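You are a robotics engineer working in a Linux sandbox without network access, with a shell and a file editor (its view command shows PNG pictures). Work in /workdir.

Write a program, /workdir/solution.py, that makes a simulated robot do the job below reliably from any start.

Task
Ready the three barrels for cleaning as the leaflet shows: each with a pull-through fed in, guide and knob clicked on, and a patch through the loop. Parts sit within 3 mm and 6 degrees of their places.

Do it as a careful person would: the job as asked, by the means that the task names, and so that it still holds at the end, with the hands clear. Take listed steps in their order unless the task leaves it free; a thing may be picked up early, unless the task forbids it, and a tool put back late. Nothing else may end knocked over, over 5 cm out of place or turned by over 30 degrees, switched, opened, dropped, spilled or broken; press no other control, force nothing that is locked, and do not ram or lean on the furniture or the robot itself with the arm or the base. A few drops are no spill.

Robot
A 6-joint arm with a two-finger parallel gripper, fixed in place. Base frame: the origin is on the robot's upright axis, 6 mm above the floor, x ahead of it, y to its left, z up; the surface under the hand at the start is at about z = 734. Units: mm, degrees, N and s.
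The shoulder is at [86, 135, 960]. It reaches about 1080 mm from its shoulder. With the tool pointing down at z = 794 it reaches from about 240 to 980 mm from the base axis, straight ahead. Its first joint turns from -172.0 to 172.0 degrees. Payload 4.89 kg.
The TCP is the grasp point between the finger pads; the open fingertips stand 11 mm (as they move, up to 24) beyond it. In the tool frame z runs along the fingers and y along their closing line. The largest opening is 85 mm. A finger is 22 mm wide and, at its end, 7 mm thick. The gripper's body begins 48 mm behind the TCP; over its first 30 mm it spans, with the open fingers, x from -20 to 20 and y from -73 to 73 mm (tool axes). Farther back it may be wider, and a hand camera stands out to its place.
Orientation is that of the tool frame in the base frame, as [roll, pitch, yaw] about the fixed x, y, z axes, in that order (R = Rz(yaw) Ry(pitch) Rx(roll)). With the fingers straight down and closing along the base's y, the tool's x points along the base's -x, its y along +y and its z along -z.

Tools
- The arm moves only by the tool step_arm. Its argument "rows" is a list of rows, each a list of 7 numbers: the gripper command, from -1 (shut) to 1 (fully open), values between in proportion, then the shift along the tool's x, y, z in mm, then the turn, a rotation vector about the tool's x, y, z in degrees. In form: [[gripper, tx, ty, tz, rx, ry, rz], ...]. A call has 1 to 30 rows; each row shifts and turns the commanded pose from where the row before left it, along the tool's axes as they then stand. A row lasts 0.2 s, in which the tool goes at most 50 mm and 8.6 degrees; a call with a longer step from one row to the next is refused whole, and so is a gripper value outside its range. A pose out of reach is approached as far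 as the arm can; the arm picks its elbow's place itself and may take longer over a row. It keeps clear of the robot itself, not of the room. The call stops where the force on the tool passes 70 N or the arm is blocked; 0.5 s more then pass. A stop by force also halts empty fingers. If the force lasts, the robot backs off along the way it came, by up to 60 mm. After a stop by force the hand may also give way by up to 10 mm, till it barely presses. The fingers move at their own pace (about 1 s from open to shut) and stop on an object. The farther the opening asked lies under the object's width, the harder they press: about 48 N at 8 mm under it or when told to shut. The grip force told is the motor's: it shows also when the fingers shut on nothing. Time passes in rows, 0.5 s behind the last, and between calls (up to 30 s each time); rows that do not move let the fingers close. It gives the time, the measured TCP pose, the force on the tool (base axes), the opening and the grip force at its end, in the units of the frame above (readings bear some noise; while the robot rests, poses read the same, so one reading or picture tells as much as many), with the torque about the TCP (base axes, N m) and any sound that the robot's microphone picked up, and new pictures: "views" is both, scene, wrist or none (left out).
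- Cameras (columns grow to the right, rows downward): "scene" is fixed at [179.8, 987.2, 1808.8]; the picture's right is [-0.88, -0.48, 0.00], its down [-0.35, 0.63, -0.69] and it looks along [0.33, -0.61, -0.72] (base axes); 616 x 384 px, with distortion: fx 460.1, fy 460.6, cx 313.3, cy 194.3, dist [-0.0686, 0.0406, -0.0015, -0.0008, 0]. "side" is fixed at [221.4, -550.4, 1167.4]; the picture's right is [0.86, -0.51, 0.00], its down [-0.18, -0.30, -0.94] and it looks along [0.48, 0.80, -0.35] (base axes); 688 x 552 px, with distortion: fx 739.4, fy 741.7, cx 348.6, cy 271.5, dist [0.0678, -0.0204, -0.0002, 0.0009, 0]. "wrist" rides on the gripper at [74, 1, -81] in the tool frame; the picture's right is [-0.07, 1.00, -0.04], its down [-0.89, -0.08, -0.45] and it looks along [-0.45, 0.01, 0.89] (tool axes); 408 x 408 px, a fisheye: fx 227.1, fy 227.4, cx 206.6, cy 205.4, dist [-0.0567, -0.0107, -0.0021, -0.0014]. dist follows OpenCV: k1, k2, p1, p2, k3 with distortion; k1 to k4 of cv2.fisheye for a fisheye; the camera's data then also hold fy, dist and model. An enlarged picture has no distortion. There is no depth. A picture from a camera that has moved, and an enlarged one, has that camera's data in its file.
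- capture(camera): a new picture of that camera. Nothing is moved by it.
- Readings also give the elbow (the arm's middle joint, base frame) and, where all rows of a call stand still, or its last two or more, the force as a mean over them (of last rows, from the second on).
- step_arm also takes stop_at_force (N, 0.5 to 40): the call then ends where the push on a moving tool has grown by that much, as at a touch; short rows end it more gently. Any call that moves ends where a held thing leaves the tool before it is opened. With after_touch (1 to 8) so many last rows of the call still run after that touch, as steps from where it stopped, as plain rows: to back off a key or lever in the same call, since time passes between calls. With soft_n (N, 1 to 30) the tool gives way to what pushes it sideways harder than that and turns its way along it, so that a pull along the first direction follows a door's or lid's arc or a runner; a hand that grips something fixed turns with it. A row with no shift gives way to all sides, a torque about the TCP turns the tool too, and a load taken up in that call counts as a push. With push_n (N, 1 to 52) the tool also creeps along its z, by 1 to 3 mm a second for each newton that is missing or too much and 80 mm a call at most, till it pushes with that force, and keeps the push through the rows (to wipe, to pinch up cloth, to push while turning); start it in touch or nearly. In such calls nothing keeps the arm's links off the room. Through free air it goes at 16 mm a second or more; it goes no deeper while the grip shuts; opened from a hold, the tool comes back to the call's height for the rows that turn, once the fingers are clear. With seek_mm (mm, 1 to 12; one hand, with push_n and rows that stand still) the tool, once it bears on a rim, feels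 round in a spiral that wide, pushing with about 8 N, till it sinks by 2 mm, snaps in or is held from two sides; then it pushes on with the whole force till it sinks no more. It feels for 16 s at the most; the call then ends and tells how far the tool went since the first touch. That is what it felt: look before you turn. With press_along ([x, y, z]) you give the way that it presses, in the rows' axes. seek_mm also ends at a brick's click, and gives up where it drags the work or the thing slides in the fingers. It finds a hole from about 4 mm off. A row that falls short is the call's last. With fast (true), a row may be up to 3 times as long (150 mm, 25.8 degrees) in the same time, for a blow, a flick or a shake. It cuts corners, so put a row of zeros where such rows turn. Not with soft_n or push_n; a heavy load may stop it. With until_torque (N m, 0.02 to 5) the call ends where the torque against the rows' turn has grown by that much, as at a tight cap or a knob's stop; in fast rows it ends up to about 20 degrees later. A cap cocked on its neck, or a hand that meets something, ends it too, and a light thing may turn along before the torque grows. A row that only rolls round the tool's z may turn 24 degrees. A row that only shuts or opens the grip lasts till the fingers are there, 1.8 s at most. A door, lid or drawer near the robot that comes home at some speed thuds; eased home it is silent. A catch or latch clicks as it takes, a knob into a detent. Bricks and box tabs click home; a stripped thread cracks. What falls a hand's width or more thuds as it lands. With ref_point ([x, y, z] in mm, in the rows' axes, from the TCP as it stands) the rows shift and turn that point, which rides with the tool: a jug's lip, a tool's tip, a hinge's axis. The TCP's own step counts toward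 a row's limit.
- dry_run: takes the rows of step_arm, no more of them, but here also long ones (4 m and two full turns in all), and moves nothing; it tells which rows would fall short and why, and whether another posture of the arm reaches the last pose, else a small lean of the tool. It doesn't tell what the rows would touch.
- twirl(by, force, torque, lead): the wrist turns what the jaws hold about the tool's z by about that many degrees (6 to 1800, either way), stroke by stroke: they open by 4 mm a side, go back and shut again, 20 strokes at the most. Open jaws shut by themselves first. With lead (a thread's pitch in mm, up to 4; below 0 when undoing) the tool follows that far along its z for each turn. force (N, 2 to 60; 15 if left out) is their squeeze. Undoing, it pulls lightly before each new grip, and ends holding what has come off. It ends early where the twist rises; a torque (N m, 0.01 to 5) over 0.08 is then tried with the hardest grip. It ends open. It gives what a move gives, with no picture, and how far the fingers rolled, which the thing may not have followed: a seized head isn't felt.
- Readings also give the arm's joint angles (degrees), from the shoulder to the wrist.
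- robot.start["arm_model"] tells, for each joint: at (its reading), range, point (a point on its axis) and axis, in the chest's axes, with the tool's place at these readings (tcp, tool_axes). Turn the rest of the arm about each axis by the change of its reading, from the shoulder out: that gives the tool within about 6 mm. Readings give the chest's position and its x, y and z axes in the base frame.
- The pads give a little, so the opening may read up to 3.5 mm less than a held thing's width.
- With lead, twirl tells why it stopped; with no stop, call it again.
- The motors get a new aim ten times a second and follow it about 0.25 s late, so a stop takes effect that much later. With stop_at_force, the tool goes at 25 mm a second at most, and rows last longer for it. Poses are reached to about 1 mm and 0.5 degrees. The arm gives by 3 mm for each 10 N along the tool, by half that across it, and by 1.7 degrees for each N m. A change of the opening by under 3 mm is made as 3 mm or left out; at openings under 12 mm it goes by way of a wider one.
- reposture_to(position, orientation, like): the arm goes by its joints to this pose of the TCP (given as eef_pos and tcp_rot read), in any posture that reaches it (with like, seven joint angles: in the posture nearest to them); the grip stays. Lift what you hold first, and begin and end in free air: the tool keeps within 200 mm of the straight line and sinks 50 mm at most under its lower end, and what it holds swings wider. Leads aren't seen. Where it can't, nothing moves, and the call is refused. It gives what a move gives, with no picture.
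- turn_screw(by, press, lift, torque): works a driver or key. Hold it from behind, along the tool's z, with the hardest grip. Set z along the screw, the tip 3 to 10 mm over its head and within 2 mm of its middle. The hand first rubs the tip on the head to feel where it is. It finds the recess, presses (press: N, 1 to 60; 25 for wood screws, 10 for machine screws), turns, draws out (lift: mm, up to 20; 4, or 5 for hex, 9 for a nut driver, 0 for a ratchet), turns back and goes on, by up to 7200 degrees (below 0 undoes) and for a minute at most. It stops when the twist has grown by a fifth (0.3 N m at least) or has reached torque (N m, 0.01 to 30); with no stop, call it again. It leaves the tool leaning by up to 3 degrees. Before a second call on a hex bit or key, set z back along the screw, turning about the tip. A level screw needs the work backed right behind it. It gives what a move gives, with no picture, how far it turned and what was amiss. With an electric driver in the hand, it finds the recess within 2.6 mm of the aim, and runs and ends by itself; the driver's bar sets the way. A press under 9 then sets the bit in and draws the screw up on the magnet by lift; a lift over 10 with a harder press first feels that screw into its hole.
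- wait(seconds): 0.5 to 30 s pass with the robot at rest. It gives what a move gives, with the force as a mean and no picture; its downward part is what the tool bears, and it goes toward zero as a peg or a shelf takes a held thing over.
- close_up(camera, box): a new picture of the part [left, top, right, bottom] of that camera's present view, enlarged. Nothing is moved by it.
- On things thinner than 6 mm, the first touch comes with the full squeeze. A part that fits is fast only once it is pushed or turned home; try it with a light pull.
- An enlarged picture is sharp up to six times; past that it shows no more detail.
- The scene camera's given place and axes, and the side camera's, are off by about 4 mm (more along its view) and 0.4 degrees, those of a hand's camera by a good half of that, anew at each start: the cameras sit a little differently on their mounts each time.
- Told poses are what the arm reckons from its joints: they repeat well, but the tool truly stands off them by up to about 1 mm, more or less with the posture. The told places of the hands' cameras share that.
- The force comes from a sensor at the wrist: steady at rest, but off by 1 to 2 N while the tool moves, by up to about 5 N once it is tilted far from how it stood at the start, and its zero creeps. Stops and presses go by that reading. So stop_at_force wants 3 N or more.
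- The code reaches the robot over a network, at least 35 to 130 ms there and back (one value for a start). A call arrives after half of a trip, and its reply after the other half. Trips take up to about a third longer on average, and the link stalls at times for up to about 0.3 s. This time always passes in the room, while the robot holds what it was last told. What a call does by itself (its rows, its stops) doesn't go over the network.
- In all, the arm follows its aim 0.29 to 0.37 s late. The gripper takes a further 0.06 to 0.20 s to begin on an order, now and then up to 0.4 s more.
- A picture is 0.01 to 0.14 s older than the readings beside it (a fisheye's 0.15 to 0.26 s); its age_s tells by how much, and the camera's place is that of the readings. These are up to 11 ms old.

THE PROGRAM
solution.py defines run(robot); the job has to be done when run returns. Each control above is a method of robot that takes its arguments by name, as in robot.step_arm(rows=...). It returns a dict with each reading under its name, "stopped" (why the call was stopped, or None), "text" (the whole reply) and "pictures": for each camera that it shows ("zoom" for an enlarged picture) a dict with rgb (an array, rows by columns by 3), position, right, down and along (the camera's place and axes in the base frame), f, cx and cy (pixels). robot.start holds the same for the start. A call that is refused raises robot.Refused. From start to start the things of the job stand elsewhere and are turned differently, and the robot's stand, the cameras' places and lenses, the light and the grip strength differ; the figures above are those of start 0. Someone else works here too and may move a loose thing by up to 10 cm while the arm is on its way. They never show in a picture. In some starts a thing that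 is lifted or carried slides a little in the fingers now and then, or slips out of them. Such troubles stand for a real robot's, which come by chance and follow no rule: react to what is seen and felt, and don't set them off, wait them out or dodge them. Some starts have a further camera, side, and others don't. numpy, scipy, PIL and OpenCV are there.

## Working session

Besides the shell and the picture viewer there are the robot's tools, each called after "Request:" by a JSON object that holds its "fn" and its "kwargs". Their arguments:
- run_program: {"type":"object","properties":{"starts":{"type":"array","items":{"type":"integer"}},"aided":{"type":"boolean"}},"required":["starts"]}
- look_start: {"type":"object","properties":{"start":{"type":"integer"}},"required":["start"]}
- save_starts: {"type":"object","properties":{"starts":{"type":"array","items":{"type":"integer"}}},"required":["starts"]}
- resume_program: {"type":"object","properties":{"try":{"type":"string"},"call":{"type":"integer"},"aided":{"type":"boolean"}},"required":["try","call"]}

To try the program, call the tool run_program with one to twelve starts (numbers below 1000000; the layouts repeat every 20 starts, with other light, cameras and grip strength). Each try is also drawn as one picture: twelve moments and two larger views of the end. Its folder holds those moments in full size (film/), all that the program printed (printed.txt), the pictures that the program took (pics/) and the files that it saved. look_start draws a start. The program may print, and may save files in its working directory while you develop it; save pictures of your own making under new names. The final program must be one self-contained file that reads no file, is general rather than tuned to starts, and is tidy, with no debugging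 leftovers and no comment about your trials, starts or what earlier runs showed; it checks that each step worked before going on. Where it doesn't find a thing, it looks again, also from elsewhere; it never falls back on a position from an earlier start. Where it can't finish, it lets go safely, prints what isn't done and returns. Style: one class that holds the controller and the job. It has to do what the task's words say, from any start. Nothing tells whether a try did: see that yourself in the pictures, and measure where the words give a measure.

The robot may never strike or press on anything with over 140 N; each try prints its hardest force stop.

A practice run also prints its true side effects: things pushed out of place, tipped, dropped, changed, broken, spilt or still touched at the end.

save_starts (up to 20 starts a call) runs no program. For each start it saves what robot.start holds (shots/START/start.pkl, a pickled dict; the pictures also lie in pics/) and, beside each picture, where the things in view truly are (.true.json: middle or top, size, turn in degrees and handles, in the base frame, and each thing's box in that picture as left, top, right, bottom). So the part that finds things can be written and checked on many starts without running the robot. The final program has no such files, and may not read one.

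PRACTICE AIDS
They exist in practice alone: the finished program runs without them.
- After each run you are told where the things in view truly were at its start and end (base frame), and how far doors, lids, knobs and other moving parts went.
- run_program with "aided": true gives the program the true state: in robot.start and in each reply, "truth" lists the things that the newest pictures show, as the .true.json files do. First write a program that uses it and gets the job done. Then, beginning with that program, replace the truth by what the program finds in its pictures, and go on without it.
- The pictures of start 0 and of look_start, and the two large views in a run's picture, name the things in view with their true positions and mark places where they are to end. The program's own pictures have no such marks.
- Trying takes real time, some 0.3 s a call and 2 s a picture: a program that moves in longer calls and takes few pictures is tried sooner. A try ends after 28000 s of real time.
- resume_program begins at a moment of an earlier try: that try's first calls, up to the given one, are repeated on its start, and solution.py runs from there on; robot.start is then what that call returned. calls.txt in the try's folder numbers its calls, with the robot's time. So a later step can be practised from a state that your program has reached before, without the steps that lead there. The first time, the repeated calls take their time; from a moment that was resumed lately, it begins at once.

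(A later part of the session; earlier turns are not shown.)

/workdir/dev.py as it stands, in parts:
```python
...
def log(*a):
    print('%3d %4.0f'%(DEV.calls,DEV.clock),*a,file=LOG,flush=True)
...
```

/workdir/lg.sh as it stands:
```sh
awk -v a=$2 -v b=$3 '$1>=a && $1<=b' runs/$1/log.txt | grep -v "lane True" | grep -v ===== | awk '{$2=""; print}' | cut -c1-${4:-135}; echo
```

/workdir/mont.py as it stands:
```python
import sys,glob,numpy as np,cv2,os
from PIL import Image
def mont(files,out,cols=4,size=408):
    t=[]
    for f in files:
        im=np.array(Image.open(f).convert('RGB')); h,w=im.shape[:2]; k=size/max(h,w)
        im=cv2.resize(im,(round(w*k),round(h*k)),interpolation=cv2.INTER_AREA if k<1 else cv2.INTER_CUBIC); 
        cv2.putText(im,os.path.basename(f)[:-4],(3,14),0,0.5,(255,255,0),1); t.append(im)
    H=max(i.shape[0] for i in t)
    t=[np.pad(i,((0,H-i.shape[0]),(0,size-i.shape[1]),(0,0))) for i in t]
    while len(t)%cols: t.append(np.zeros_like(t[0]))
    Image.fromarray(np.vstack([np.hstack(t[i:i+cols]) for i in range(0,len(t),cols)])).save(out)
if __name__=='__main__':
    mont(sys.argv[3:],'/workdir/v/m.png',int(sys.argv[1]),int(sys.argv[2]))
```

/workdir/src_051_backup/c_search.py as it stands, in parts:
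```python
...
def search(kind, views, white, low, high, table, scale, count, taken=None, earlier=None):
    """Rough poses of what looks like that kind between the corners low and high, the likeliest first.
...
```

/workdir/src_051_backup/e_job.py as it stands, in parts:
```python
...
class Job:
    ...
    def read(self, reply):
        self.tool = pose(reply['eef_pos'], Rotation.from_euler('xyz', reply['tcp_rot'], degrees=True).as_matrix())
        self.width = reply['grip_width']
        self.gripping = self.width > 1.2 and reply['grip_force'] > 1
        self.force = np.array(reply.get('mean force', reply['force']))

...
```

Request:
{"fn": "run_program", "kwargs": {"starts": [113,114,115,116,117,118,119,120,121,123,124,125]}}

```text
start 113: the program ran to its end; ended at 1096 s after 742 calls; force stops 0; side effects: none; picture: runs/053_start113/film.png
truly, at the start (base frame, mm): cleaning stand middle [766.0, 328.0, 755.0], turned -80.0 degrees; pistol barrel middle [718.0, 630.0, 754.0], turned -83.0 degrees; pull-through middle [573.0, 312.0, 754.0], turned 0.0 degrees; rolled patch middle [683.0, 30.0, 765.0], turned -69.0 degrees; pistol barrel middle [771.0, 637.0, 754.0], turned -83.0 degrees; pull-through middle [604.0, 311.0, 754.0], turned 0.0 degrees; rolled patch middle [669.0, -32.0, 765.0], turned -46.0 degrees; pistol barrel middle [823.0, 644.0, 754.0], turned -83.0 degrees; pull-through middle [634.0, 311.0, 754.0], turned 180.0 degrees; rolled patch middle [628.0, -72.0, 765.0], turned -16.0 degrees; bore guide middle [778.0, 80.0, 750.0], turned -96.0 degrees; pull knob middle [579.0, 653.0, 749.0], turned -175.0 degrees; bore guide middle [831.0, 75.0, 750.0], turned -96.0 degrees; pull knob middle [585.0, 593.0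, 749.0], turned -175.0 degrees; bore guide middle [884.0, 69.0, 750.0], turned -96.0 degrees; pull knob middle [590.0, 532.0, 749.0], turned -175.0 degrees
truly, at the end (base frame, mm): cleaning stand middle [766.0, 328.0, 755.0], turned -80.0 degrees; pistol barrel middle [815.0, 356.0, 771.0], turned -80.0 degrees; pull-through middle [820.0, 330.0, 775.0], turned 11.0 degrees; rolled patch middle [741.0, 172.0, 777.0], turned -61.0 degrees; pistol barrel middle [763.0, 345.0, 771.0], turned -80.0 degrees; pull-through middle [768.0, 320.0, 775.0], turned 11.0 degrees; rolled patch middle [793.0, 182.0, 777.0], turned -37.0 degrees; pistol barrel middle [711.0, 336.0, 771.0], turned -80.0 degrees; pull-through middle [716.0, 310.0, 775.0], turned -170.0 degrees; rolled patch middle [845.0, 192.0, 777.0], turned -11.0 degrees; bore guide middle [833.0, 254.0, 777.0], turned 9.0 degrees; pull knob middle [688.0, 466.0, 774.0], turned 158.0 degrees; bore guide middle [781.0, 243.0, 777.0], turned -108.0 degrees; pull knob middle [740.0, 476.0, 774.0], turned 42.0 degrees; bore guide middle [729.0, 234.0, 777.0], turned -95.0 degrees; pull knob middle [792.0, 486.0, 774.0], turned 36.0 degrees
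calls 742 pics 281 real 1261 cpu 73

start 114: the program ran to its end; ended at 1162 s after 773 calls; force stops 0; side effects: none; picture: runs/053_start114/film.png
truly, at the start (base frame, mm): cleaning stand middle [674.0, 282.0, 766.0], turned -82.0 degrees; pistol barrel middle [586.0, 587.0, 765.0], turned -82.0 degrees; pull-through middle [500.0, 258.0, 766.0], turned 7.0 degrees; rolled patch middle [532.0, 4.0, 777.0], turned 78.0 degrees; pistol barrel middle [642.0, 595.0, 765.0], turned -82.0 degrees; pull-through middle [532.0, 262.0, 766.0], turned 7.0 degrees; rolled patch middle [524.0, -49.0, 777.0], turned -56.0 degrees; pistol barrel middle [697.0, 603.0, 765.0], turned -82.0 degrees; pull-through middle [564.0, 266.0, 766.0], turned 7.0 degrees; rolled patch middle [557.0, -99.0, 777.0], turned 24.0 degrees; bore guide middle [675.0, -35.0, 760.0], turned -47.0 degrees; pull knob middle [470.0, 650.0, 761.0], turned -179.0 degrees; bore guide middle [711.0, -1.0, 760.0], turned -47.0 degrees; pull knob middle [472.0, 594.0, 761.0], turned -179.0 degrees; bore guide middle [747.0, 33.0, 760.0], turned -47.0 degrees; pull knob middle [474.0, 539.0, 761.0], turned -179.0 degrees
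truly, at the end (base frame, mm): cleaning stand middle [674.0, 282.0, 766.0], turned -82.0 degrees; pistol barrel middle [727.0, 309.0, 783.0], turned -82.0 degrees; pull-through middle [730.0, 283.0, 787.0], turned 9.0 degrees; rolled patch middle [695.0, 127.0, 789.0], turned 78.0 degrees; pistol barrel middle [671.0, 301.0, 783.0], turned -82.0 degrees; pull-through middle [674.0, 274.0, 787.0], turned 9.0 degrees; rolled patch middle [751.0, 134.0, 789.0], turned -57.0 degrees; pistol barrel middle [615.0, 293.0, 783.0], turned -82.0 degrees; pull-through middle [619.0, 267.0, 787.0], turned 9.0 degrees; rolled patch middle [641.0, 119.0, 789.0], turned 21.0 degrees; bore guide middle [742.0, 201.0, 789.0], turned -146.0 degrees; pull knob middle [596.0, 432.0, 787.0], turned 99.0 degrees; bore guide middle [686.0, 193.0, 789.0], turned -145.0 degrees; pull knob middle [650.0, 439.0, 787.0], turned 164.0 degrees; bore guide middle [630.0, 185.0, 789.0], turned -132.0 degrees; pull knob middle [707.0, 448.0, 787.0], turned 76.0 degrees
calls 773 pics 286 real 1282 cpu 79

start 115: the program ran to its end; ended at 1163 s after 763 calls; force stops 0; side effects: none; picture: runs/053_start115/film.png
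truly, at the start (base frame, mm): cleaning stand middle [733.0, 250.0, 755.0], turned -73.0 degrees; pistol barrel middle [680.0, 595.0, 754.0], turned -117.0 degrees; pull-through middle [518.0, 338.0, 755.0], turned -173.0 degrees; rolled patch middle [584.0, 10.0, 765.0], turned -127.0 degrees; pistol barrel middle [722.0, 573.0, 754.0], turned -117.0 degrees; pull-through middle [545.0, 342.0, 755.0], turned -173.0 degrees; rolled patch middle [618.0, -60.0, 765.0], turned 128.0 degrees; pistol barrel middle [765.0, 551.0, 754.0], turned -117.0 degrees; pull-through middle [573.0, 345.0, 755.0], turned -173.0 degrees; rolled patch middle [650.0, -56.0, 765.0], turned -160.0 degrees; bore guide middle [708.0, 1.0, 751.0], turned 78.0 degrees; pull knob middle [520.0, 646.0, 751.0], turned 16.0 degrees; bore guide middle [759.0, -10.0, 751.0], turned 78.0 degrees; pull knob middle [537.0, 589.0, 751.0], turned 16.0 degrees; bore guide middle [809.0, -21.0, 751.0], turned 78.0 degrees; pull knob middle [553.0, 533.0, 751.0], turned 16.0 degrees
truly, at the end (base frame, mm): cleaning stand middle [733.0, 250.0, 755.0], turned -73.0 degrees; pistol barrel middle [774.0, 278.0, 770.0], turned -73.0 degrees; pull-through middle [781.0, 257.0, 773.0], turned -164.0 degrees; rolled patch middle [819.0, 135.0, 775.0], turned -126.0 degrees; pistol barrel middle [728.0, 265.0, 770.0], turned -73.0 degrees; pull-through middle [735.0, 244.0, 773.0], turned -164.0 degrees; rolled patch middle [773.0, 121.0, 775.0], turned 126.0 degrees; pistol barrel middle [683.0, 250.0, 770.0], turned -73.0 degrees; pull-through middle [690.0, 227.0, 773.0], turned -164.0 degrees; rolled patch middle [727.0, 107.0, 775.0], turned -162.0 degrees; bore guide middle [801.0, 189.0, 775.0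], turned -25.0 degrees; pull knob middle [649.0, 365.0, 773.0], turned 115.0 degrees; bore guide middle [755.0, 176.0, 775.0], turned -56.0 degrees; pull knob middle [694.0, 381.0, 773.0], turned 140.0 degrees; bore guide middle [710.0, 161.0, 775.0], turned -27.0 degrees; pull knob middle [740.0, 394.0, 773.0], turned 127.0 degrees
calls 763 pics 279 real 1267 cpu 78

start 116: the program ran to its end; ended at 1095 s after 703 calls; force stops 0; side effects: none; picture: runs/053_start116/film.png
truly, at the start (base frame, mm): cleaning stand middle [749.0, 249.0, 763.0], turned -86.0 degrees; pistol barrel middle [718.0, 572.0, 762.0], turned -83.0 degrees; pull-through middle [569.0, 277.0, 763.0], turned -176.0 degrees; rolled patch middle [587.0, -8.0, 774.0], turned -180.0 degrees; pistol barrel middle [770.0, 589.0, 762.0], turned -84.0 degrees; pull-through middle [600.0, 279.0, 763.0], turned -176.0 degrees; rolled patch middle [582.0, -48.0, 774.0], turned -81.0 degrees; pistol barrel middle [825.0, 584.0, 762.0], turned -83.0 degrees; pull-through middle [632.0, 281.0, 763.0], turned 4.0 degrees; rolled patch middle [611.0, -131.0, 774.0], turned 82.0 degrees; bore guide middle [751.0, -19.0, 757.0], turned 108.0 degrees; pull knob middle [617.0, 540.0, 759.0], turned -87.0 degrees; bore guide middle [613.0, 590.0, 759.0], turned -176.0 degrees; pull knob middle [610.0, 640.0, 759.0], turned -87.0 degrees; bore guide middle [812.0, 1.0, 757.0], turned 108.0 degrees; pull knob middle [689.0, -38.0, 758.0], turned 107.0 degrees
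truly, at the end (base frame, mm): cleaning stand middle [749.0, 249.0, 763.0], turned -86.0 degrees; pistol barrel middle [801.0, 270.0, 780.0], turned -86.0 degrees; pull-through middle [803.0, 245.0, 783.0], turned -177.0 degrees; rolled patch middle [759.0, 98.0, 785.0], turned 179.0 degrees; pistol barrel middle [748.0, 267.0, 780.0], turned -86.0 degrees; pull-through middle [749.0, 241.0, 783.0], turned -177.0 degrees; rolled patch middle [813.0, 101.0, 785.0], turned -77.0 degrees; pistol barrel middle [694.0, 262.0, 780.0], turned -86.0 degrees; pull-through middle [696.0, 236.0, 783.0], turned 4.0 degrees; rolled patch middle [706.0, 95.0, 785.0], turned 82.0 degrees; bore guide middle [808.0, 166.0, 785.0], turned -2.0 degrees; pull knob middle [738.0, 400.0, 783.0], turned 39.0 degrees; bore guide middle [701.0, 158.0, 785.0], turned -23.0 degrees; pull knob middle [686.0, 396.0, 783.0], turned 151.0 degrees; bore guide middle [755.0, 163.0, 785.0], turned -2.0 degrees; pull knob middle [792.0, 405.0, 783.0], turned 38.0 degrees
calls 703 pics 273 real 1208 cpu 75

start 117: the program ran to its end; ended at 1102 s after 733 calls; force stops 0; side effects: none; picture: runs/053_start117/film.png
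truly, at the start (base frame, mm): cleaning stand middle [717.0, 205.0, 757.0], turned -80.0 degrees; pistol barrel middle [619.0, 511.0, 756.0], turned -83.0 degrees; pull-through middle [521.0, 183.0, 756.0], turned 178.0 degrees; rolled patch middle [544.0, -66.0, 767.0], turned 15.0 degrees; pistol barrel middle [673.0, 518.0, 756.0], turned -83.0 degrees; pull-through middle [553.0, 182.0, 756.0], turned 178.0 degrees; rolled patch middle [555.0, -108.0, 767.0], turned -54.0 degrees; pistol barrel middle [728.0, 524.0, 756.0], turned -83.0 degrees; pull-through middle [586.0, 181.0, 756.0], turned -2.0 degrees; rolled patch middle [544.0, -163.0, 767.0], turned 133.0 degrees; bore guide middle [684.0, -42.0, 751.0], turned -113.0 degrees; pull knob middle [493.0, 538.0, 751.0], turned -168.0 degrees; bore guide middle [731.0, -62.0, 751.0], turned -113.0 degrees; pull knob middle [508.0, 476.0, 751.0], turned 13.0 degrees; bore guide middle [778.0, -82.0, 751.0], turned -113.0 degrees; pull knob middle [521.0, 413.0, 751.0], turned -166.0 degrees
truly, at the end (base frame, mm): cleaning stand middle [717.0, 205.0, 757.0], turned -80.0 degrees; pistol barrel middle [767.0, 233.0, 774.0], turned -80.0 degrees; pull-through middle [772.0, 207.0, 777.0], turned -170.0 degrees; rolled patch middle [798.0, 64.0, 779.0], turned 16.0 degrees; pistol barrel middle [713.0, 223.0, 774.0], turned -80.0 degrees; pull-through middle [718.0, 197.0, 777.0], turned -170.0 degrees; rolled patch middle [744.0, 53.0, 779.0], turned -50.0 degrees; pistol barrel middle [660.0, 213.0, 774.0], turned -80.0 degrees; pull-through middle [665.0, 186.0, 777.0], turned 11.0 degrees; rolled patch middle [691.0, 43.0, 779.0], turned 130.0 degrees; bore guide middle [786.0, 128.0, 779.0], turned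 10.0 degrees; pull knob middle [635.0, 347.0, 777.0], turned 168.0 degrees; bore guide middle [733.0, 118.0, 779.0], turned -22.0 degrees; pull knob middle [743.0, 367.0, 777.0], turned 37.0 degrees; bore guide middle [679.0, 108.0, 779.0], turned -29.0 degrees; pull knob middle [689.0, 358.0, 777.0], turned 34.0 degrees
calls 733 pics 276 real 1246 cpu 75

start 118: the program ran to its end; ended at 1311 s after 846 calls; force stops 0; side effects: none; picture: runs/053_start118/film.png
truly, at the start (base frame, mm): cleaning stand middle [784.0, 48.0, 764.0], turned -98.0 degrees; pistol barrel middle [750.0, 395.0, 763.0], turned -88.0 degrees; pull-through middle [604.0, 51.0, 764.0], turned -10.0 degrees; rolled patch middle [567.0, -161.0, 774.0], turned -125.0 degrees; pistol barrel middle [798.0, 397.0, 763.0], turned -88.0 degrees; pull-through middle [631.0, 47.0, 764.0], turned 170.0 degrees; rolled patch middle [586.0, -215.0, 774.0], turned -137.0 degrees; pistol barrel middle [846.0, 399.0, 763.0], turned -88.0 degrees; pull-through middle [658.0, 42.0, 764.0], turned 170.0 degrees; rolled patch middle [564.0, -236.0, 774.0], turned 104.0 degrees; bore guide middle [677.0, 429.0, 759.0], turned 168.0 degrees; pull knob middle [767.0, -229.0, 761.0], turned -96.0 degrees; bore guide middle [666.0, 376.0, 759.0], turned 168.0 degrees; pull knob middle [824.0, -229.0, 761.0], turned -96.0 degrees; bore guide middle [654.0, 323.0, 759.0], turned 168.0 degrees; pull knob middle [881.0, -230.0, 761.0], turned -96.0 degrees
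truly, at the end (base frame, mm): cleaning stand middle [784.0, 48.0, 764.0], turned -98.0 degrees; pistol barrel middle [834.0, 57.0, 779.0], turned -98.0 degrees; pull-through middle [831.0, 34.0, 782.0], turned -8.0 degrees; rolled patch middle [813.0, -93.0, 784.0], turned -122.0 degrees; pistol barrel middle [786.0, 64.0, 779.0], turned -98.0 degrees; pull-through middle [783.0, 41.0, 782.0], turned 171.0 degrees; rolled patch middle [717.0, -79.0, 784.0], turned -136.0 degrees; pistol barrel middle [739.0, 71.0, 779.0], turned -98.0 degrees; pull-through middle [735.0, 47.0, 782.0], turned 171.0 degrees; rolled patch middle [765.0, -86.0, 784.0], turned 104.0 degrees; bore guide middle [726.0, -22.0, 784.0], turned -67.0 degrees; pull knob middle [852.0, 175.0, 782.0], turned 53.0 degrees; bore guide middle [773.0, -29.0, 784.0], turned -9.0 degrees; pull knob middle [804.0, 182.0, 782.0], turned 110.0 degrees; bore guide middle [821.0, -36.0, 784.0], turned -42.0 degrees; pull knob middle [756.0, 189.0, 782.0], turned 110.0 degrees
323 the pull-through does not go into the bore
493 the tip does not go into the knob
796 stopped in row 4: the held thing left the tool; the commanded pose is now the measured one
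calls 846 pics 313 real 1426 cpu 79

start 119: the program ran to its end; ended at 1075 s after 756 calls; force stops 0; side effects: none; picture: runs/053_start119/film.png
truly, at the start (base frame, mm): cleaning stand middle [824.0, 95.0, 769.0], turned -89.0 degrees; pistol barrel middle [758.0, 457.0, 768.0], turned -86.0 degrees; pull-through middle [604.0, 160.0, 769.0], turned 0.0 degrees; rolled patch middle [702.0, -144.0, 779.0], turned -149.0 degrees; pistol barrel middle [809.0, 461.0, 768.0], turned -86.0 degrees; pull-through middle [634.0, 159.0, 769.0], turned 0.0 degrees; rolled patch middle [668.0, -196.0, 779.0], turned 144.0 degrees; pistol barrel middle [861.0, 465.0, 768.0], turned -86.0 degrees; pull-through middle [663.0, 159.0, 769.0], turned 0.0 degrees; rolled patch middle [684.0, -216.0, 779.0], turned 81.0 degrees; bore guide middle [771.0, -170.0, 765.0], turned 103.0 degrees; pull knob middle [659.0, 516.0, 764.0], turned 8.0 degrees; bore guide middle [819.0, -158.0, 765.0], turned 103.0 degrees; pull knob middle [672.0, 459.0, 764.0], turned 8.0 degrees; bore guide middle [868.0, -147.0, 765.0], turned 103.0 degrees; pull knob middle [685.0, 402.0, 764.0], turned 8.0 degrees
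truly, at the end (base frame, mm): cleaning stand middle [824.0, 95.0, 769.0], turned -89.0 degrees; pistol barrel middle [874.0, 113.0, 785.0], turned -89.0 degrees; pull-through middle [874.0, 88.0, 788.0], turned 1.0 degrees; rolled patch middle [825.0, -49.0, 790.0], turned -150.0 degrees; pistol barrel middle [823.0, 111.0, 785.0], turned -89.0 degrees; pull-through middle [824.0, 86.0, 788.0], turned 1.0 degrees; rolled patch middle [878.0, -48.0, 790.0], turned 143.0 degrees; pistol barrel middle [772.0, 110.0, 785.0], turned -89.0 degrees; pull-through middle [773.0, 84.0, 788.0], turned 1.0 degrees; rolled patch middle [774.0, -49.0, 790.0], turned 80.0 degrees; bore guide middle [875.0, 13.0, 790.0], turned -104.0 degrees; pull knob middle [770.0, 237.0, 788.0], turned 62.0 degrees; bore guide middle [825.0, 12.0, 790.0], turned -140.0 degrees; pull knob middle [822.0, 239.0, 788.0], turned 50.0 degrees; bore guide middle [773.0, 11.0, 790.0], turned -38.0 degrees; pull knob middle [872.0, 240.0, 788.0], turned 35.0 degrees
calls 756 pics 274 real 1150 cpu 72

start 120: the program ran to its end; ended at 1171 s after 759 calls; force stops 0; side effects: none; picture: runs/053_start120/film.png
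truly, at the start (base frame, mm): cleaning stand middle [753.0, 162.0, 758.0], turned -103.0 degrees; pistol barrel middle [667.0, 471.0, 757.0], turned -86.0 degrees; pull-through middle [557.0, 161.0, 757.0], turned 1.0 degrees; rolled patch middle [569.0, -37.0, 768.0], turned -85.0 degrees; pistol barrel middle [710.0, 472.0, 757.0], turned -92.0 degrees; pull-through middle [585.0, 161.0, 757.0], turned -179.0 degrees; rolled patch middle [588.0, -95.0, 768.0], turned 24.0 degrees; pistol barrel middle [772.0, 492.0, 757.0], turned -84.0 degrees; pull-through middle [616.0, 162.0, 757.0], turned 1.0 degrees; rolled patch middle [611.0, -145.0, 768.0], turned 24.0 degrees; bore guide middle [657.0, -105.0, 753.0], turned -81.0 degrees; pull knob middle [578.0, 479.0, 754.0], turned 144.0 degrees; bore guide middle [707.0, -97.0, 753.0], turned -81.0 degrees; pull knob middle [570.0, 423.0, 754.0], turned 170.0 degrees; bore guide middle [757.0, -89.0, 753.0], turned -81.0 degrees; pull knob middle [561.0, 366.0, 754.0], turned 170.0 degrees
truly, at the end (base frame, mm): cleaning stand middle [753.0, 162.0, 758.0], turned -103.0 degrees; pistol barrel middle [807.0, 168.0, 774.0], turned -103.0 degrees; pull-through middle [802.0, 143.0, 777.0], turned -12.0 degrees; rolled patch middle [721.0, 20.0, 779.0], turned -85.0 degrees; pistol barrel middle [756.0, 179.0, 774.0], turned -103.0 degrees; pull-through middle [751.0, 154.0, 777.0], turned 167.0 degrees; rolled patch middle [671.0, 32.0, 779.0], turned 25.0 degrees; pistol barrel middle [706.0, 190.0, 774.0], turned -103.0 degrees; pull-through middle [700.0, 165.0, 777.0], turned -12.0 degrees; rolled patch middle [772.0, 10.0, 779.0], turned 29.0 degrees; bore guide middle [785.0, 70.0, 779.0], turned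 171.0 degrees; pull knob middle [735.0, 315.0, 777.0], turned 52.0 degrees; bore guide middle [734.0, 81.0, 779.0], turned -135.0 degrees; pull knob middle [785.0, 304.0, 777.0], turned 47.0 degrees; bore guide middle [683.0, 92.0, 779.0], turned -152.0 degrees; pull knob middle [835.0, 293.0, 777.0], turned 103.0 degrees
calls 759 pics 277 real 1320 cpu 77

start 121: the program ran to its end; ended at 2472 s after 1661 calls; force stops 0; side effects: none; picture: runs/053_start121/film.png
truly, at the start (base frame, mm): cleaning stand middle [815.0, 237.0, 762.0], turned -90.0 degrees; pistol barrel middle [763.0, 555.0, 761.0], turned -98.0 degrees; pull-through middle [655.0, 202.0, 761.0], turned 2.0 degrees; rolled patch middle [643.0, 11.0, 771.0], turned -120.0 degrees; pistol barrel middle [812.0, 548.0, 761.0], turned -98.0 degrees; pull-through middle [684.0, 203.0, 761.0], turned 2.0 degrees; rolled patch middle [641.0, -27.0, 771.0], turned -168.0 degrees; pistol barrel middle [861.0, 541.0, 761.0], turned -98.0 degrees; pull-through middle [712.0, 204.0, 761.0], turned 2.0 degrees; rolled patch middle [643.0, -67.0, 771.0], turned 56.0 degrees; bore guide middle [734.0, -115.0, 756.0], turned 120.0 degrees; pull knob middle [622.0, 560.0, 757.0], turned 179.0 degrees; bore guide middle [781.0, -88.0, 756.0], turned 120.0 degrees; pull knob middle [621.0, 516.0, 757.0], turned 179.0 degrees; bore guide middle [829.0, -60.0, 756.0], turned 120.0 degrees; pull knob middle [620.0, 433.0, 757.0], turned 179.0 degrees
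truly, at the end (base frame, mm): cleaning stand middle [814.0, 237.0, 762.0], turned -90.0 degrees; pistol barrel middle [864.0, 254.0, 777.0], turned -90.0 degrees; pull-through middle [864.0, 230.0, 780.0], turned 1.0 degrees; rolled patch middle [814.0, 97.0, 782.0], turned -124.0 degrees; pistol barrel middle [815.0, 253.0, 777.0], turned -90.0 degrees; pull-through middle [815.0, 229.0, 780.0], turned 180.0 degrees; rolled patch middle [864.0, 98.0, 782.0], turned -169.0 degrees; pistol barrel middle [764.0, 253.0, 777.0], turned -89.0 degrees; pull-through middle [764.0, 229.0, 780.0], turned 1.0 degrees; rolled patch middle [765.0, 97.0, 782.0], turned 50.0 degrees; bore guide middle [864.0, 157.0, 782.0], turned -55.0 degrees; pull knob middle [815.0, 377.0, 780.0], turned 130.0 degrees; bore guide middle [815.0, 157.0, 782.0], turned -178.0 degrees; pull knob middle [762.0, 376.0, 780.0], turned 143.0 degrees; bore guide middle [765.0, 157.0, 782.0], turned 0.0 degrees; pull knob middle [864.0, 377.0, 780.0], turned 68.0 degrees
512 the knob is not at its place
750 the loop is not over the cup
755 the knob is not at its place
772 the loop is not over the cup
794 the barrel is not at its place
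836 the barrel is not in the fingers as it should be
867 the barrel cannot be put in place as it is held
924 the barrel is not in the fingers as it should be
955 the barrel cannot be put in place as it is held
1004 the barrel is not in the fingers as it should be
1035 the barrel cannot be put in place as it is held
1094 the barrel is not in the fingers as it should be
1225 the loop is not over the cup
1318 the loop is not over the cup
1342 the loop is not over the cup
1368 the loop is not over the cup
1383 the barrel is not at its place
calls 1661 pics 581 real 2412 cpu 217

start 123: the program ran to its end; ended at 1180 s after 817 calls; force stops 0; side effects: none; picture: runs/053_start123/film.png
truly, at the start (base frame, mm): cleaning stand middle [792.0, 230.0, 766.0], turned -79.0 degrees; pistol barrel middle [688.0, 510.0, 764.0], turned -76.0 degrees; pull-through middle [606.0, 156.0, 765.0], turned 2.0 degrees; rolled patch middle [697.0, -60.0, 775.0], turned 39.0 degrees; pistol barrel middle [735.0, 522.0, 764.0], turned -76.0 degrees; pull-through middle [635.0, 157.0, 765.0], turned 2.0 degrees; rolled patch middle [698.0, -84.0, 775.0], turned 176.0 degrees; pistol barrel middle [783.0, 533.0, 764.0], turned -76.0 degrees; pull-through middle [663.0, 158.0, 765.0], turned 2.0 degrees; rolled patch middle [695.0, -141.0, 775.0], turned -44.0 degrees; bore guide middle [813.0, -119.0, 761.0], turned 83.0 degrees; pull knob middle [611.0, 551.0, 762.0], turned -177.0 degrees; bore guide middle [866.0, -105.0, 760.0], turned -81.0 degrees; pull knob middle [614.0, 488.0, 762.0], turned -177.0 degrees; bore guide middle [920.0, -96.0, 760.0], turned -81.0 degrees; pull knob middle [617.0, 426.0, 762.0], turned -177.0 degrees
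truly, at the end (base frame, mm): cleaning stand middle [792.0, 230.0, 766.0], turned -79.0 degrees; pistol barrel middle [837.0, 256.0, 780.0], turned -79.0 degrees; pull-through middle [842.0, 234.0, 784.0], turned 12.0 degrees; rolled patch middle [868.0, 105.0, 785.0], turned 44.0 degrees; pistol barrel middle [789.0, 246.0, 780.0], turned -79.0 degrees; pull-through middle [794.0, 223.0, 784.0], turned 12.0 degrees; rolled patch middle [819.0, 96.0, 785.0], turned 173.0 degrees; pistol barrel middle [741.0, 237.0, 780.0], turned -79.0 degrees; pull-through middle [746.0, 214.0, 784.0], turned 12.0 degrees; rolled patch middle [771.0, 87.0, 785.0], turned -44.0 degrees; bore guide middle [856.0, 163.0, 786.0], turned -120.0 degrees; pull knob middle [717.0, 357.0, 783.0], turned 47.0 degrees; bore guide middle [808.0, 153.0, 786.0], turned 10.0 degrees; pull knob middle [766.0, 365.0, 783.0], turned 24.0 degrees; bore guide middle [760.0, 144.0, 786.0], turned -138.0 degrees; pull knob middle [814.0, 377.0, 783.0], turned 38.0 degrees
319 the pull-through does not go into the bore
416 the pull-through does not go into the bore
455 the pull-through has slid in the fingers
calls 817 pics 311 real 1312 cpu 80

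start 124: the program ran to its end; ended at 1147 s after 773 calls; force stops 0; side effects: none; picture: runs/053_start124/film.png
truly, at the start (base frame, mm): cleaning stand middle [860.0, 193.0, 761.0], turned -82.0 degrees; pistol barrel middle [827.0, 490.0, 760.0], turned -75.0 degrees; pull-through middle [683.0, 161.0, 761.0], turned 176.0 degrees; rolled patch middle [705.0, -62.0, 771.0], turned -66.0 degrees; pistol barrel middle [874.0, 503.0, 760.0], turned -75.0 degrees; pull-through middle [711.0, 159.0, 761.0], turned 176.0 degrees; rolled patch middle [662.0, -109.0, 771.0], turned 178.0 degrees; pistol barrel middle [921.0, 515.0, 760.0], turned -75.0 degrees; pull-through middle [740.0, 157.0, 761.0], turned -4.0 degrees; rolled patch middle [692.0, -125.0, 771.0], turned 16.0 degrees; bore guide middle [708.0, 616.0, 757.0], turned 8.0 degrees; pull knob middle [777.0, -114.0, 758.0], turned 124.0 degrees; bore guide middle [716.0, 562.0, 757.0], turned 6.0 degrees; pull knob middle [828.0, -81.0, 758.0], turned 124.0 degrees; bore guide middle [723.0, 509.0, 757.0], turned 8.0 degrees; pull knob middle [878.0, -48.0, 758.0], turned 124.0 degrees
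truly, at the end (base frame, mm): cleaning stand middle [860.0, 193.0, 761.0], turned -82.0 degrees; pistol barrel middle [906.0, 215.0, 776.0], turned -82.0 degrees; pull-through middle [909.0, 191.0, 780.0], turned -173.0 degrees; rolled patch middle [829.0, 52.0, 781.0], turned -66.0 degrees; pistol barrel middle [858.0, 209.0, 776.0], turned -83.0 degrees; pull-through middle [862.0, 185.0, 780.0], turned -173.0 degrees; rolled patch middle [925.0, 64.0, 781.0], turned 179.0 degrees; pistol barrel middle [810.0, 203.0, 776.0], turned -82.0 degrees; pull-through middle [813.0, 178.0, 780.0], turned 8.0 degrees; rolled patch middle [877.0, 57.0, 781.0], turned 17.0 degrees; bore guide middle [822.0, 109.0, 781.0], turned -157.0 degrees; pull knob middle [890.0, 334.0, 779.0], turned 64.0 degrees; bore guide middle [870.0, 116.0, 781.0], turned -111.0 degrees; pull knob middle [843.0, 328.0, 779.0], turned 116.0 degrees; bore guide middle [918.0, 122.0, 781.0], turned 7.0 degrees; pull knob middle [794.0, 321.0, 779.0], turned 57.0 degrees
511 the knob is not at its place
calls 773 pics 288 real 1315 cpu 81

start 125: the program ran to its end; ended at 1050 s after 699 calls; force stops 0; side effects: none; picture: runs/053_start125/film.png
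truly, at the start (base frame, mm): cleaning stand middle [843.0, 253.0, 774.0], turned -83.0 degrees; pistol barrel middle [801.0, 574.0, 773.0], turned -88.0 degrees; pull-through middle [657.0, 264.0, 774.0], turned -177.0 degrees; rolled patch middle [666.0, 67.0, 785.0], turned 42.0 degrees; pistol barrel middle [855.0, 576.0, 773.0], turned -88.0 degrees; pull-through middle [690.0, 265.0, 774.0], turned 3.0 degrees; rolled patch middle [648.0, 8.0, 785.0], turned 19.0 degrees; pistol barrel middle [910.0, 577.0, 773.0], turned -88.0 degrees; pull-through middle [721.0, 267.0, 774.0], turned 3.0 degrees; rolled patch middle [663.0, -34.0, 785.0], turned -168.0 degrees; bore guide middle [751.0, -86.0, 769.0], turned -76.0 degrees; pull knob middle [685.0, 611.0, 769.0], turned -1.0 degrees; bore guide middle [682.0, 499.0, 769.0], turned -159.0 degrees; pull knob middle [683.0, 555.0, 769.0], turned -1.0 degrees; bore guide middle [848.0, -43.0, 769.0], turned -56.0 degrees; pull knob middle [800.0, -64.0, 769.0], turned 115.0 degrees
truly, at the end (base frame, mm): cleaning stand middle [843.0, 253.0, 774.0], turned -83.0 degrees; pistol barrel middle [895.0, 278.0, 791.0], turned -83.0 degrees; pull-through middle [898.0, 252.0, 795.0], turned -174.0 degrees; rolled patch middle [807.0, 96.0, 796.0], turned 42.0 degrees; pistol barrel middle [841.0, 271.0, 791.0], turned -84.0 degrees; pull-through middle [844.0, 245.0, 795.0], turned 7.0 degrees; rolled patch middle [914.0, 108.0, 796.0], turned 21.0 degrees; pistol barrel middle [787.0, 264.0, 791.0], turned -83.0 degrees; pull-through middle [789.0, 238.0, 795.0], turned 7.0 degrees; rolled patch middle [860.0, 102.0, 796.0], turned -166.0 degrees; bore guide middle [907.0, 173.0, 796.0], turned -133.0 degrees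; pull knob middle [771.0, 399.0, 794.0], turned 130.0 degrees; bore guide middle [799.0, 159.0, 796.0], turned -3.0 degrees; pull knob middle [827.0, 406.0, 794.0], turned 148.0 degrees; bore guide middle [853.0, 166.0, 796.0], turned -61.0 degrees; pull knob middle [880.0, 413.0, 794.0], turned 170.0 degrees
calls 699 pics 270 real 1161 cpu 70
```

```bash
cd /workdir; python mont.py 4 400 runs/053*/leaflet.png; bash lg.sh 053_start121 478 530 150; echo; bash lg.sh 053_start124 478 520 150
```

```text
478  inspect knob [866.4 377.4 779.7] 0.78/2 by [ 0.2 -0. 1.1] [-0. 0.3 0. ] d101_ins
478  AT knob 52.9 [ 0.2 -0. 1.1] [-0. 0.3 0. ]
482  inspect knob [621. 516. 756.6] 0.79/2 by [ 0.7 0.1 -0.6] [0. 0. 0.2] d102_ins
482  grasp [ 0. 0. 19.1] tilt 0 j6 124 room 10.0 open 33 back 0.0 roll 0 -> -0 0.0s
488  held 0.81 w 20.3 [-0. -0. 0.4] [-0. 0. 0.4] d103_held
489  wide 0.82 w 20.3 [-0.2 0. 0.6] [-0. -0. 0.4]
494  tip True 0.77 [-0.4 -0.2 -0. ] roll 0 knob [-14. 1.3 67.5] d105_rod
496  held 0.80 w 20.3 [-0.5 0. 0.6] [ 0. -0.2 -0.3] d106_held
498  held 0.80 w 20.3 [-0.5 0.1 0.5] [ 0. -0.3 -0.5] d107_held
503  STOP stopped in row 5: the force on the tool changed by as much a of 6 [-0.1, -0.2, 1.5]
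505  neck 6.7 knob [-2.6 -0.3 -0.3] [-1 -1 0 0 0 6 6 6 6 6 6 5 4 7 8 7] d108_neck
511  neck 7.1 [-2 0 0 0 0 6 6 6 6 6 6 6 7 8 9 9] d110_neck
512  MISHAP the knob is not at its place
516  loop True 0.60 [ 2.2 0.5 -0.4] roll -22 d112_rod
529  loop True 0.68 [ 1.2 0.2 -0.2] roll -23 d113_rod


479  inspect knob [827.9 -80.8 755.5] 0.80/2 by [ 0. -0. -0.2] [-0. 0.3 -0.2] d101_ins
479  grasp [-0. 0. 19.1] tilt 0 j6 -49 room 10.0 open 33 back 0.0 roll -0 -> -0 0.0s
487  held 0.70 w 20.5 [-0. -0.1 0.2] [-0. 0. 0.7] d102_held
488  wide 0.68 w 20.5 [-0.1 -0.1 0.3] [-0. 0.1 0.9]
493  tip True 0.78 [-0.2 0.3 0. ] roll -0 knob [-16.1 -1.6 67.8] d104_rod
495  held 0.74 w 20.5 [-0.4 -0.1 0.1] [-0. -1.9 0.2] d105_held
497  held 0.71 w 20.5 [-0.4 -0.1 0.2] [-0. -2. 0.2] d106_held
502  STOP stopped in row 6: the force on the tool changed by as much a of 7 [-0.6, -0.2, 0.9]
504  neck 7.3 knob [-3.1 0.4 -0.5] [-2 -2 0 0 0 9 8 9 9 9 11 9 9 10 10 9] d107_neck
510  neck 7.3 [-2 0 0 0 0 10 11 11 11 11 11 11 11 11 11 11] d109_neck
511  MISHAP the knob is not at its place
515  loop True 0.57 [1.6 0.3 0.1] roll 22 d111_rod
```

View /workdir/v/m.png

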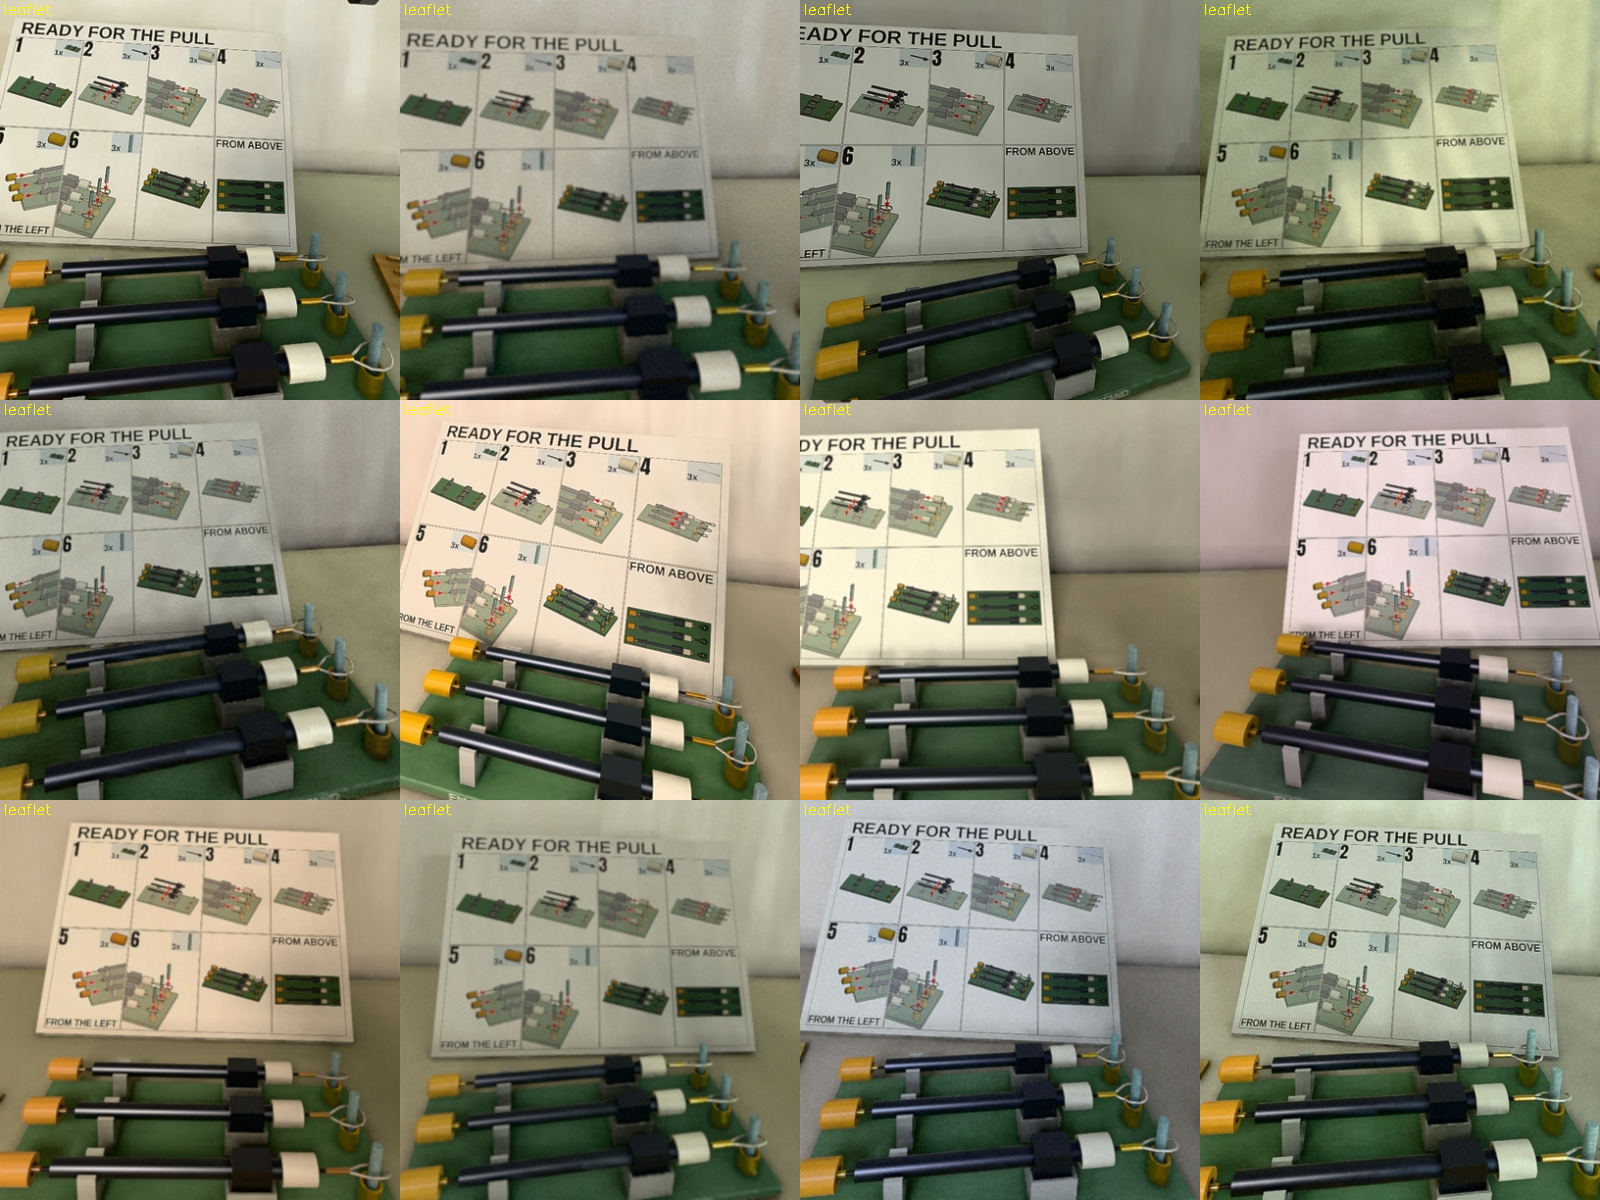

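```bash
cd /workdir && python - <<'EOF'
import glob,re
o=[]
for f in sorted(glob.glob('runs/05[13]*/log.txt')+glob.glob('runs/046*/log.txt')):
    L=open(f).read().split('\n'); sc=float(re.search(r'calib.*?\].*?\] ([\d.]+)',' '.join(L))[1])
    for i,l in enumerate(L):
        m=re.search(r'neck (-?[\d.]+) .*knob \[ *(-?[\d.]+)',l)
        if m:
            nxt=next((k for k in L[i+1:i+6] if 'knob depth' in k or 'MISHAP' in k or ('neck' in k and 'knob [' in k)),'')
            d=re.search(r'depth ([\d.]+)',nxt)
            o.append((sc,f.split('start')[1][:-8],float(m[1]),float(m[2]),d[1] if d else 'FAIL' if 'MISH' in nxt else 'again'))
from itertools import groupby
for k,g in groupby(sorted(o,key=lambda t:t[:2]),key=lambda t:t[:2]): print(k,*['%.1f/%.1f/%s'%t[2:] for t in g])
EOF
python mont.py 4 400 runs/053_start121/d108_neck.png runs/053_start121/d110_neck.png runs/053_start124/d107_neck.png runs/053_start124/d109_neck.png; awk '$1>=499 && $1<=510' runs/053_start121/moves.txt | cut -c1-130
```

```text
(0.907, '115') 10.6/-2.2/12.0 9.4/-0.5/11.8 9.3/-0.9/12.1
(0.908, '78') 10.1/-1.9/11.9 8.7/-0.4/12.0 9.0/-1.4/11.5
(0.91, '118') 1.4/-1.5/again 0.9/-1.9/FAIL 9.8/-1.6/11.9 9.9/-1.5/11.8 9.6/-1.5/11.7
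(0.911, '111') 9.0/-0.9/11.6 9.6/-1.5/12.0 9.4/-2.6/10.8
(0.913, '110') 8.8/-0.9/11.7 10.0/-2.3/11.4 9.6/-1.4/11.7
(0.913, '64') 9.3/-1.0/12.2 10.0/-1.7/12.1 9.0/-0.9/11.9
(0.917, '123') 10.5/-2.3/11.8 10.2/-2.2/11.7 10.7/-2.2/11.9
(0.917, '124') 9.2/-0.6/12.2 7.3/-3.1/FAIL 11.7/-2.7/11.5 10.2/-2.6/11.1
(0.917, '63') 10.4/-2.3/11.0 10.6/-2.7/11.5 10.4/-3.1/10.8
(0.933, '109') 10.0/-1.6/11.7 0.9/-3.3/again 11.0/-2.7/11.9 9.8/-1.4/11.8
(0.934, '61') 9.4/-1.4/11.4 10.3/-2.2/11.3 11.1/-2.7/11.6
(0.935, '69') 9.7/-1.0/12.0 11.0/-2.4/12.0
(0.936, '121') 11.2/-2.5/12.1 6.7/-2.6/FAIL 18.6/-1.3/15.2 11.2/-1.9/12.3 10.4/-1.6/12.4
(0.942, '68') 10.1/-1.7/11.6 10.4/-2.4/11.3 10.6/-1.7/12.0
(0.967, '67') 10.7/-2.5/11.8 10.3/-1.3/12.1 10.2/-1.2/11.8
(0.968, '119') 9.7/-1.0/11.9 11.0/-2.3/11.8 10.8/-1.7/11.9
(0.974, '120') 10.7/-1.6/11.9 9.7/-1.0/11.6 10.4/-1.3/12.0
(0.976, '60') 10.5/-1.4/12.0 10.9/-1.8/12.2 10.2/-0.8/12.0
(1.004, '113') 11.4/-2.0/12.2 10.7/-1.4/12.0 11.4/-3.3/10.8
(1.004, '73') 12.0/-3.0/11.9 11.5/-2.3/12.1 11.0/-2.0/11.7
(1.011, '116') 11.6/-2.5/11.9 11.0/-2.1/11.9 11.7/-2.4/12.3
(1.024, '125') 11.1/-2.3/11.7 11.4/-1.6/12.3 11.4/-2.3/11.8
(1.026, '65') 10.6/-1.5/12.1 11.6/-2.0/12.5 10.2/-1.3/11.9
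(1.033, '66') 10.8/-1.4/12.2 11.3/-2.1/12.0 12.2/-2.5/12.1
(1.034, '117') 10.8/-1.6/11.7 11.1/-1.5/12.3 12.4/-2.4/12.3
(1.058, '102') 11.5/-2.1/11.9 11.5/-2.3/11.8 11.7/-1.9/12.1
(1.058, '114') 11.1/-1.4/12.2 11.6/-1.7/12.1 11.6/-1.9/12.2
(1.059, '62') 11.3/-1.7/12.2 10.6/-1.5/11.6 11.0/-1.5/11.9
499 [815.3, 397.1, 797.8] [179.8, -0.3, -89.8] F [-0.6, 0.2, 0.1] M [0.0, -0.07, 0.01] w 20.3 61.5 2 
500 [815.9, 398.3, 798.2] [180.0, -0.8, -89.8] F [-0.4, 0.2, 0.1] M [-0.03, -0.06, 0.01] w 20.3 60.7 2 
501 [814.9, 397.7, 798.2] [-179.5, -0.6, -89.3] F [-0.3, -0.5, 0.1] M [0.1, -0.02, 0.01] w 20.3 61.3 2 
502 [816.1, 374.8, 798.5] [179.9, -0.3, -89.8] F [-0.9, -0.1, 3.3] M [0.04, -0.14, 0.01] w 20.3 60.7 24 4
503 [815.6, 371.4, 798.4] [-179.9, -0.6, -89.4] F [-0.1, -0.2, 1.5] M [-0.01, -0.01, 0.0] w 20.3 60.7 6 4
504 [815.4, 383.8, 797.8] [180.0, -7.9, -89.5] F [-0.34, -0.32, 0.78] M [0.09, -0.05, 0.01] w 20.3 60.5 12 
506 [815.4, 383.8, 797.9] [180.0, -7.9, -89.5] F [-0.41, -0.38, 0.87] M [0.09, -0.05, 0.01] w 32.5 0.0 3 
507 [815.1, 387.7, 827.1] [180.0, -7.9, -89.5] F [0.4, -0.3, 0.3] M [0.04, 0.07, -0.01] w 32.5 0.1 2 
508 [815.0, 388.0, 842.6] [180.0, -7.9, -89.5] F [0.1, 0.4, 0.3] M [-0.06, 0.0, 0.0] w 32.5 0.0 1 
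509 [860.4, 365.1, 866.2] [-174.7, -0.1, 179.7] F [-0.1, -0.18, 0.39] M [0.01, -0.02, 0.01] w 55.3 0.1 17 
```

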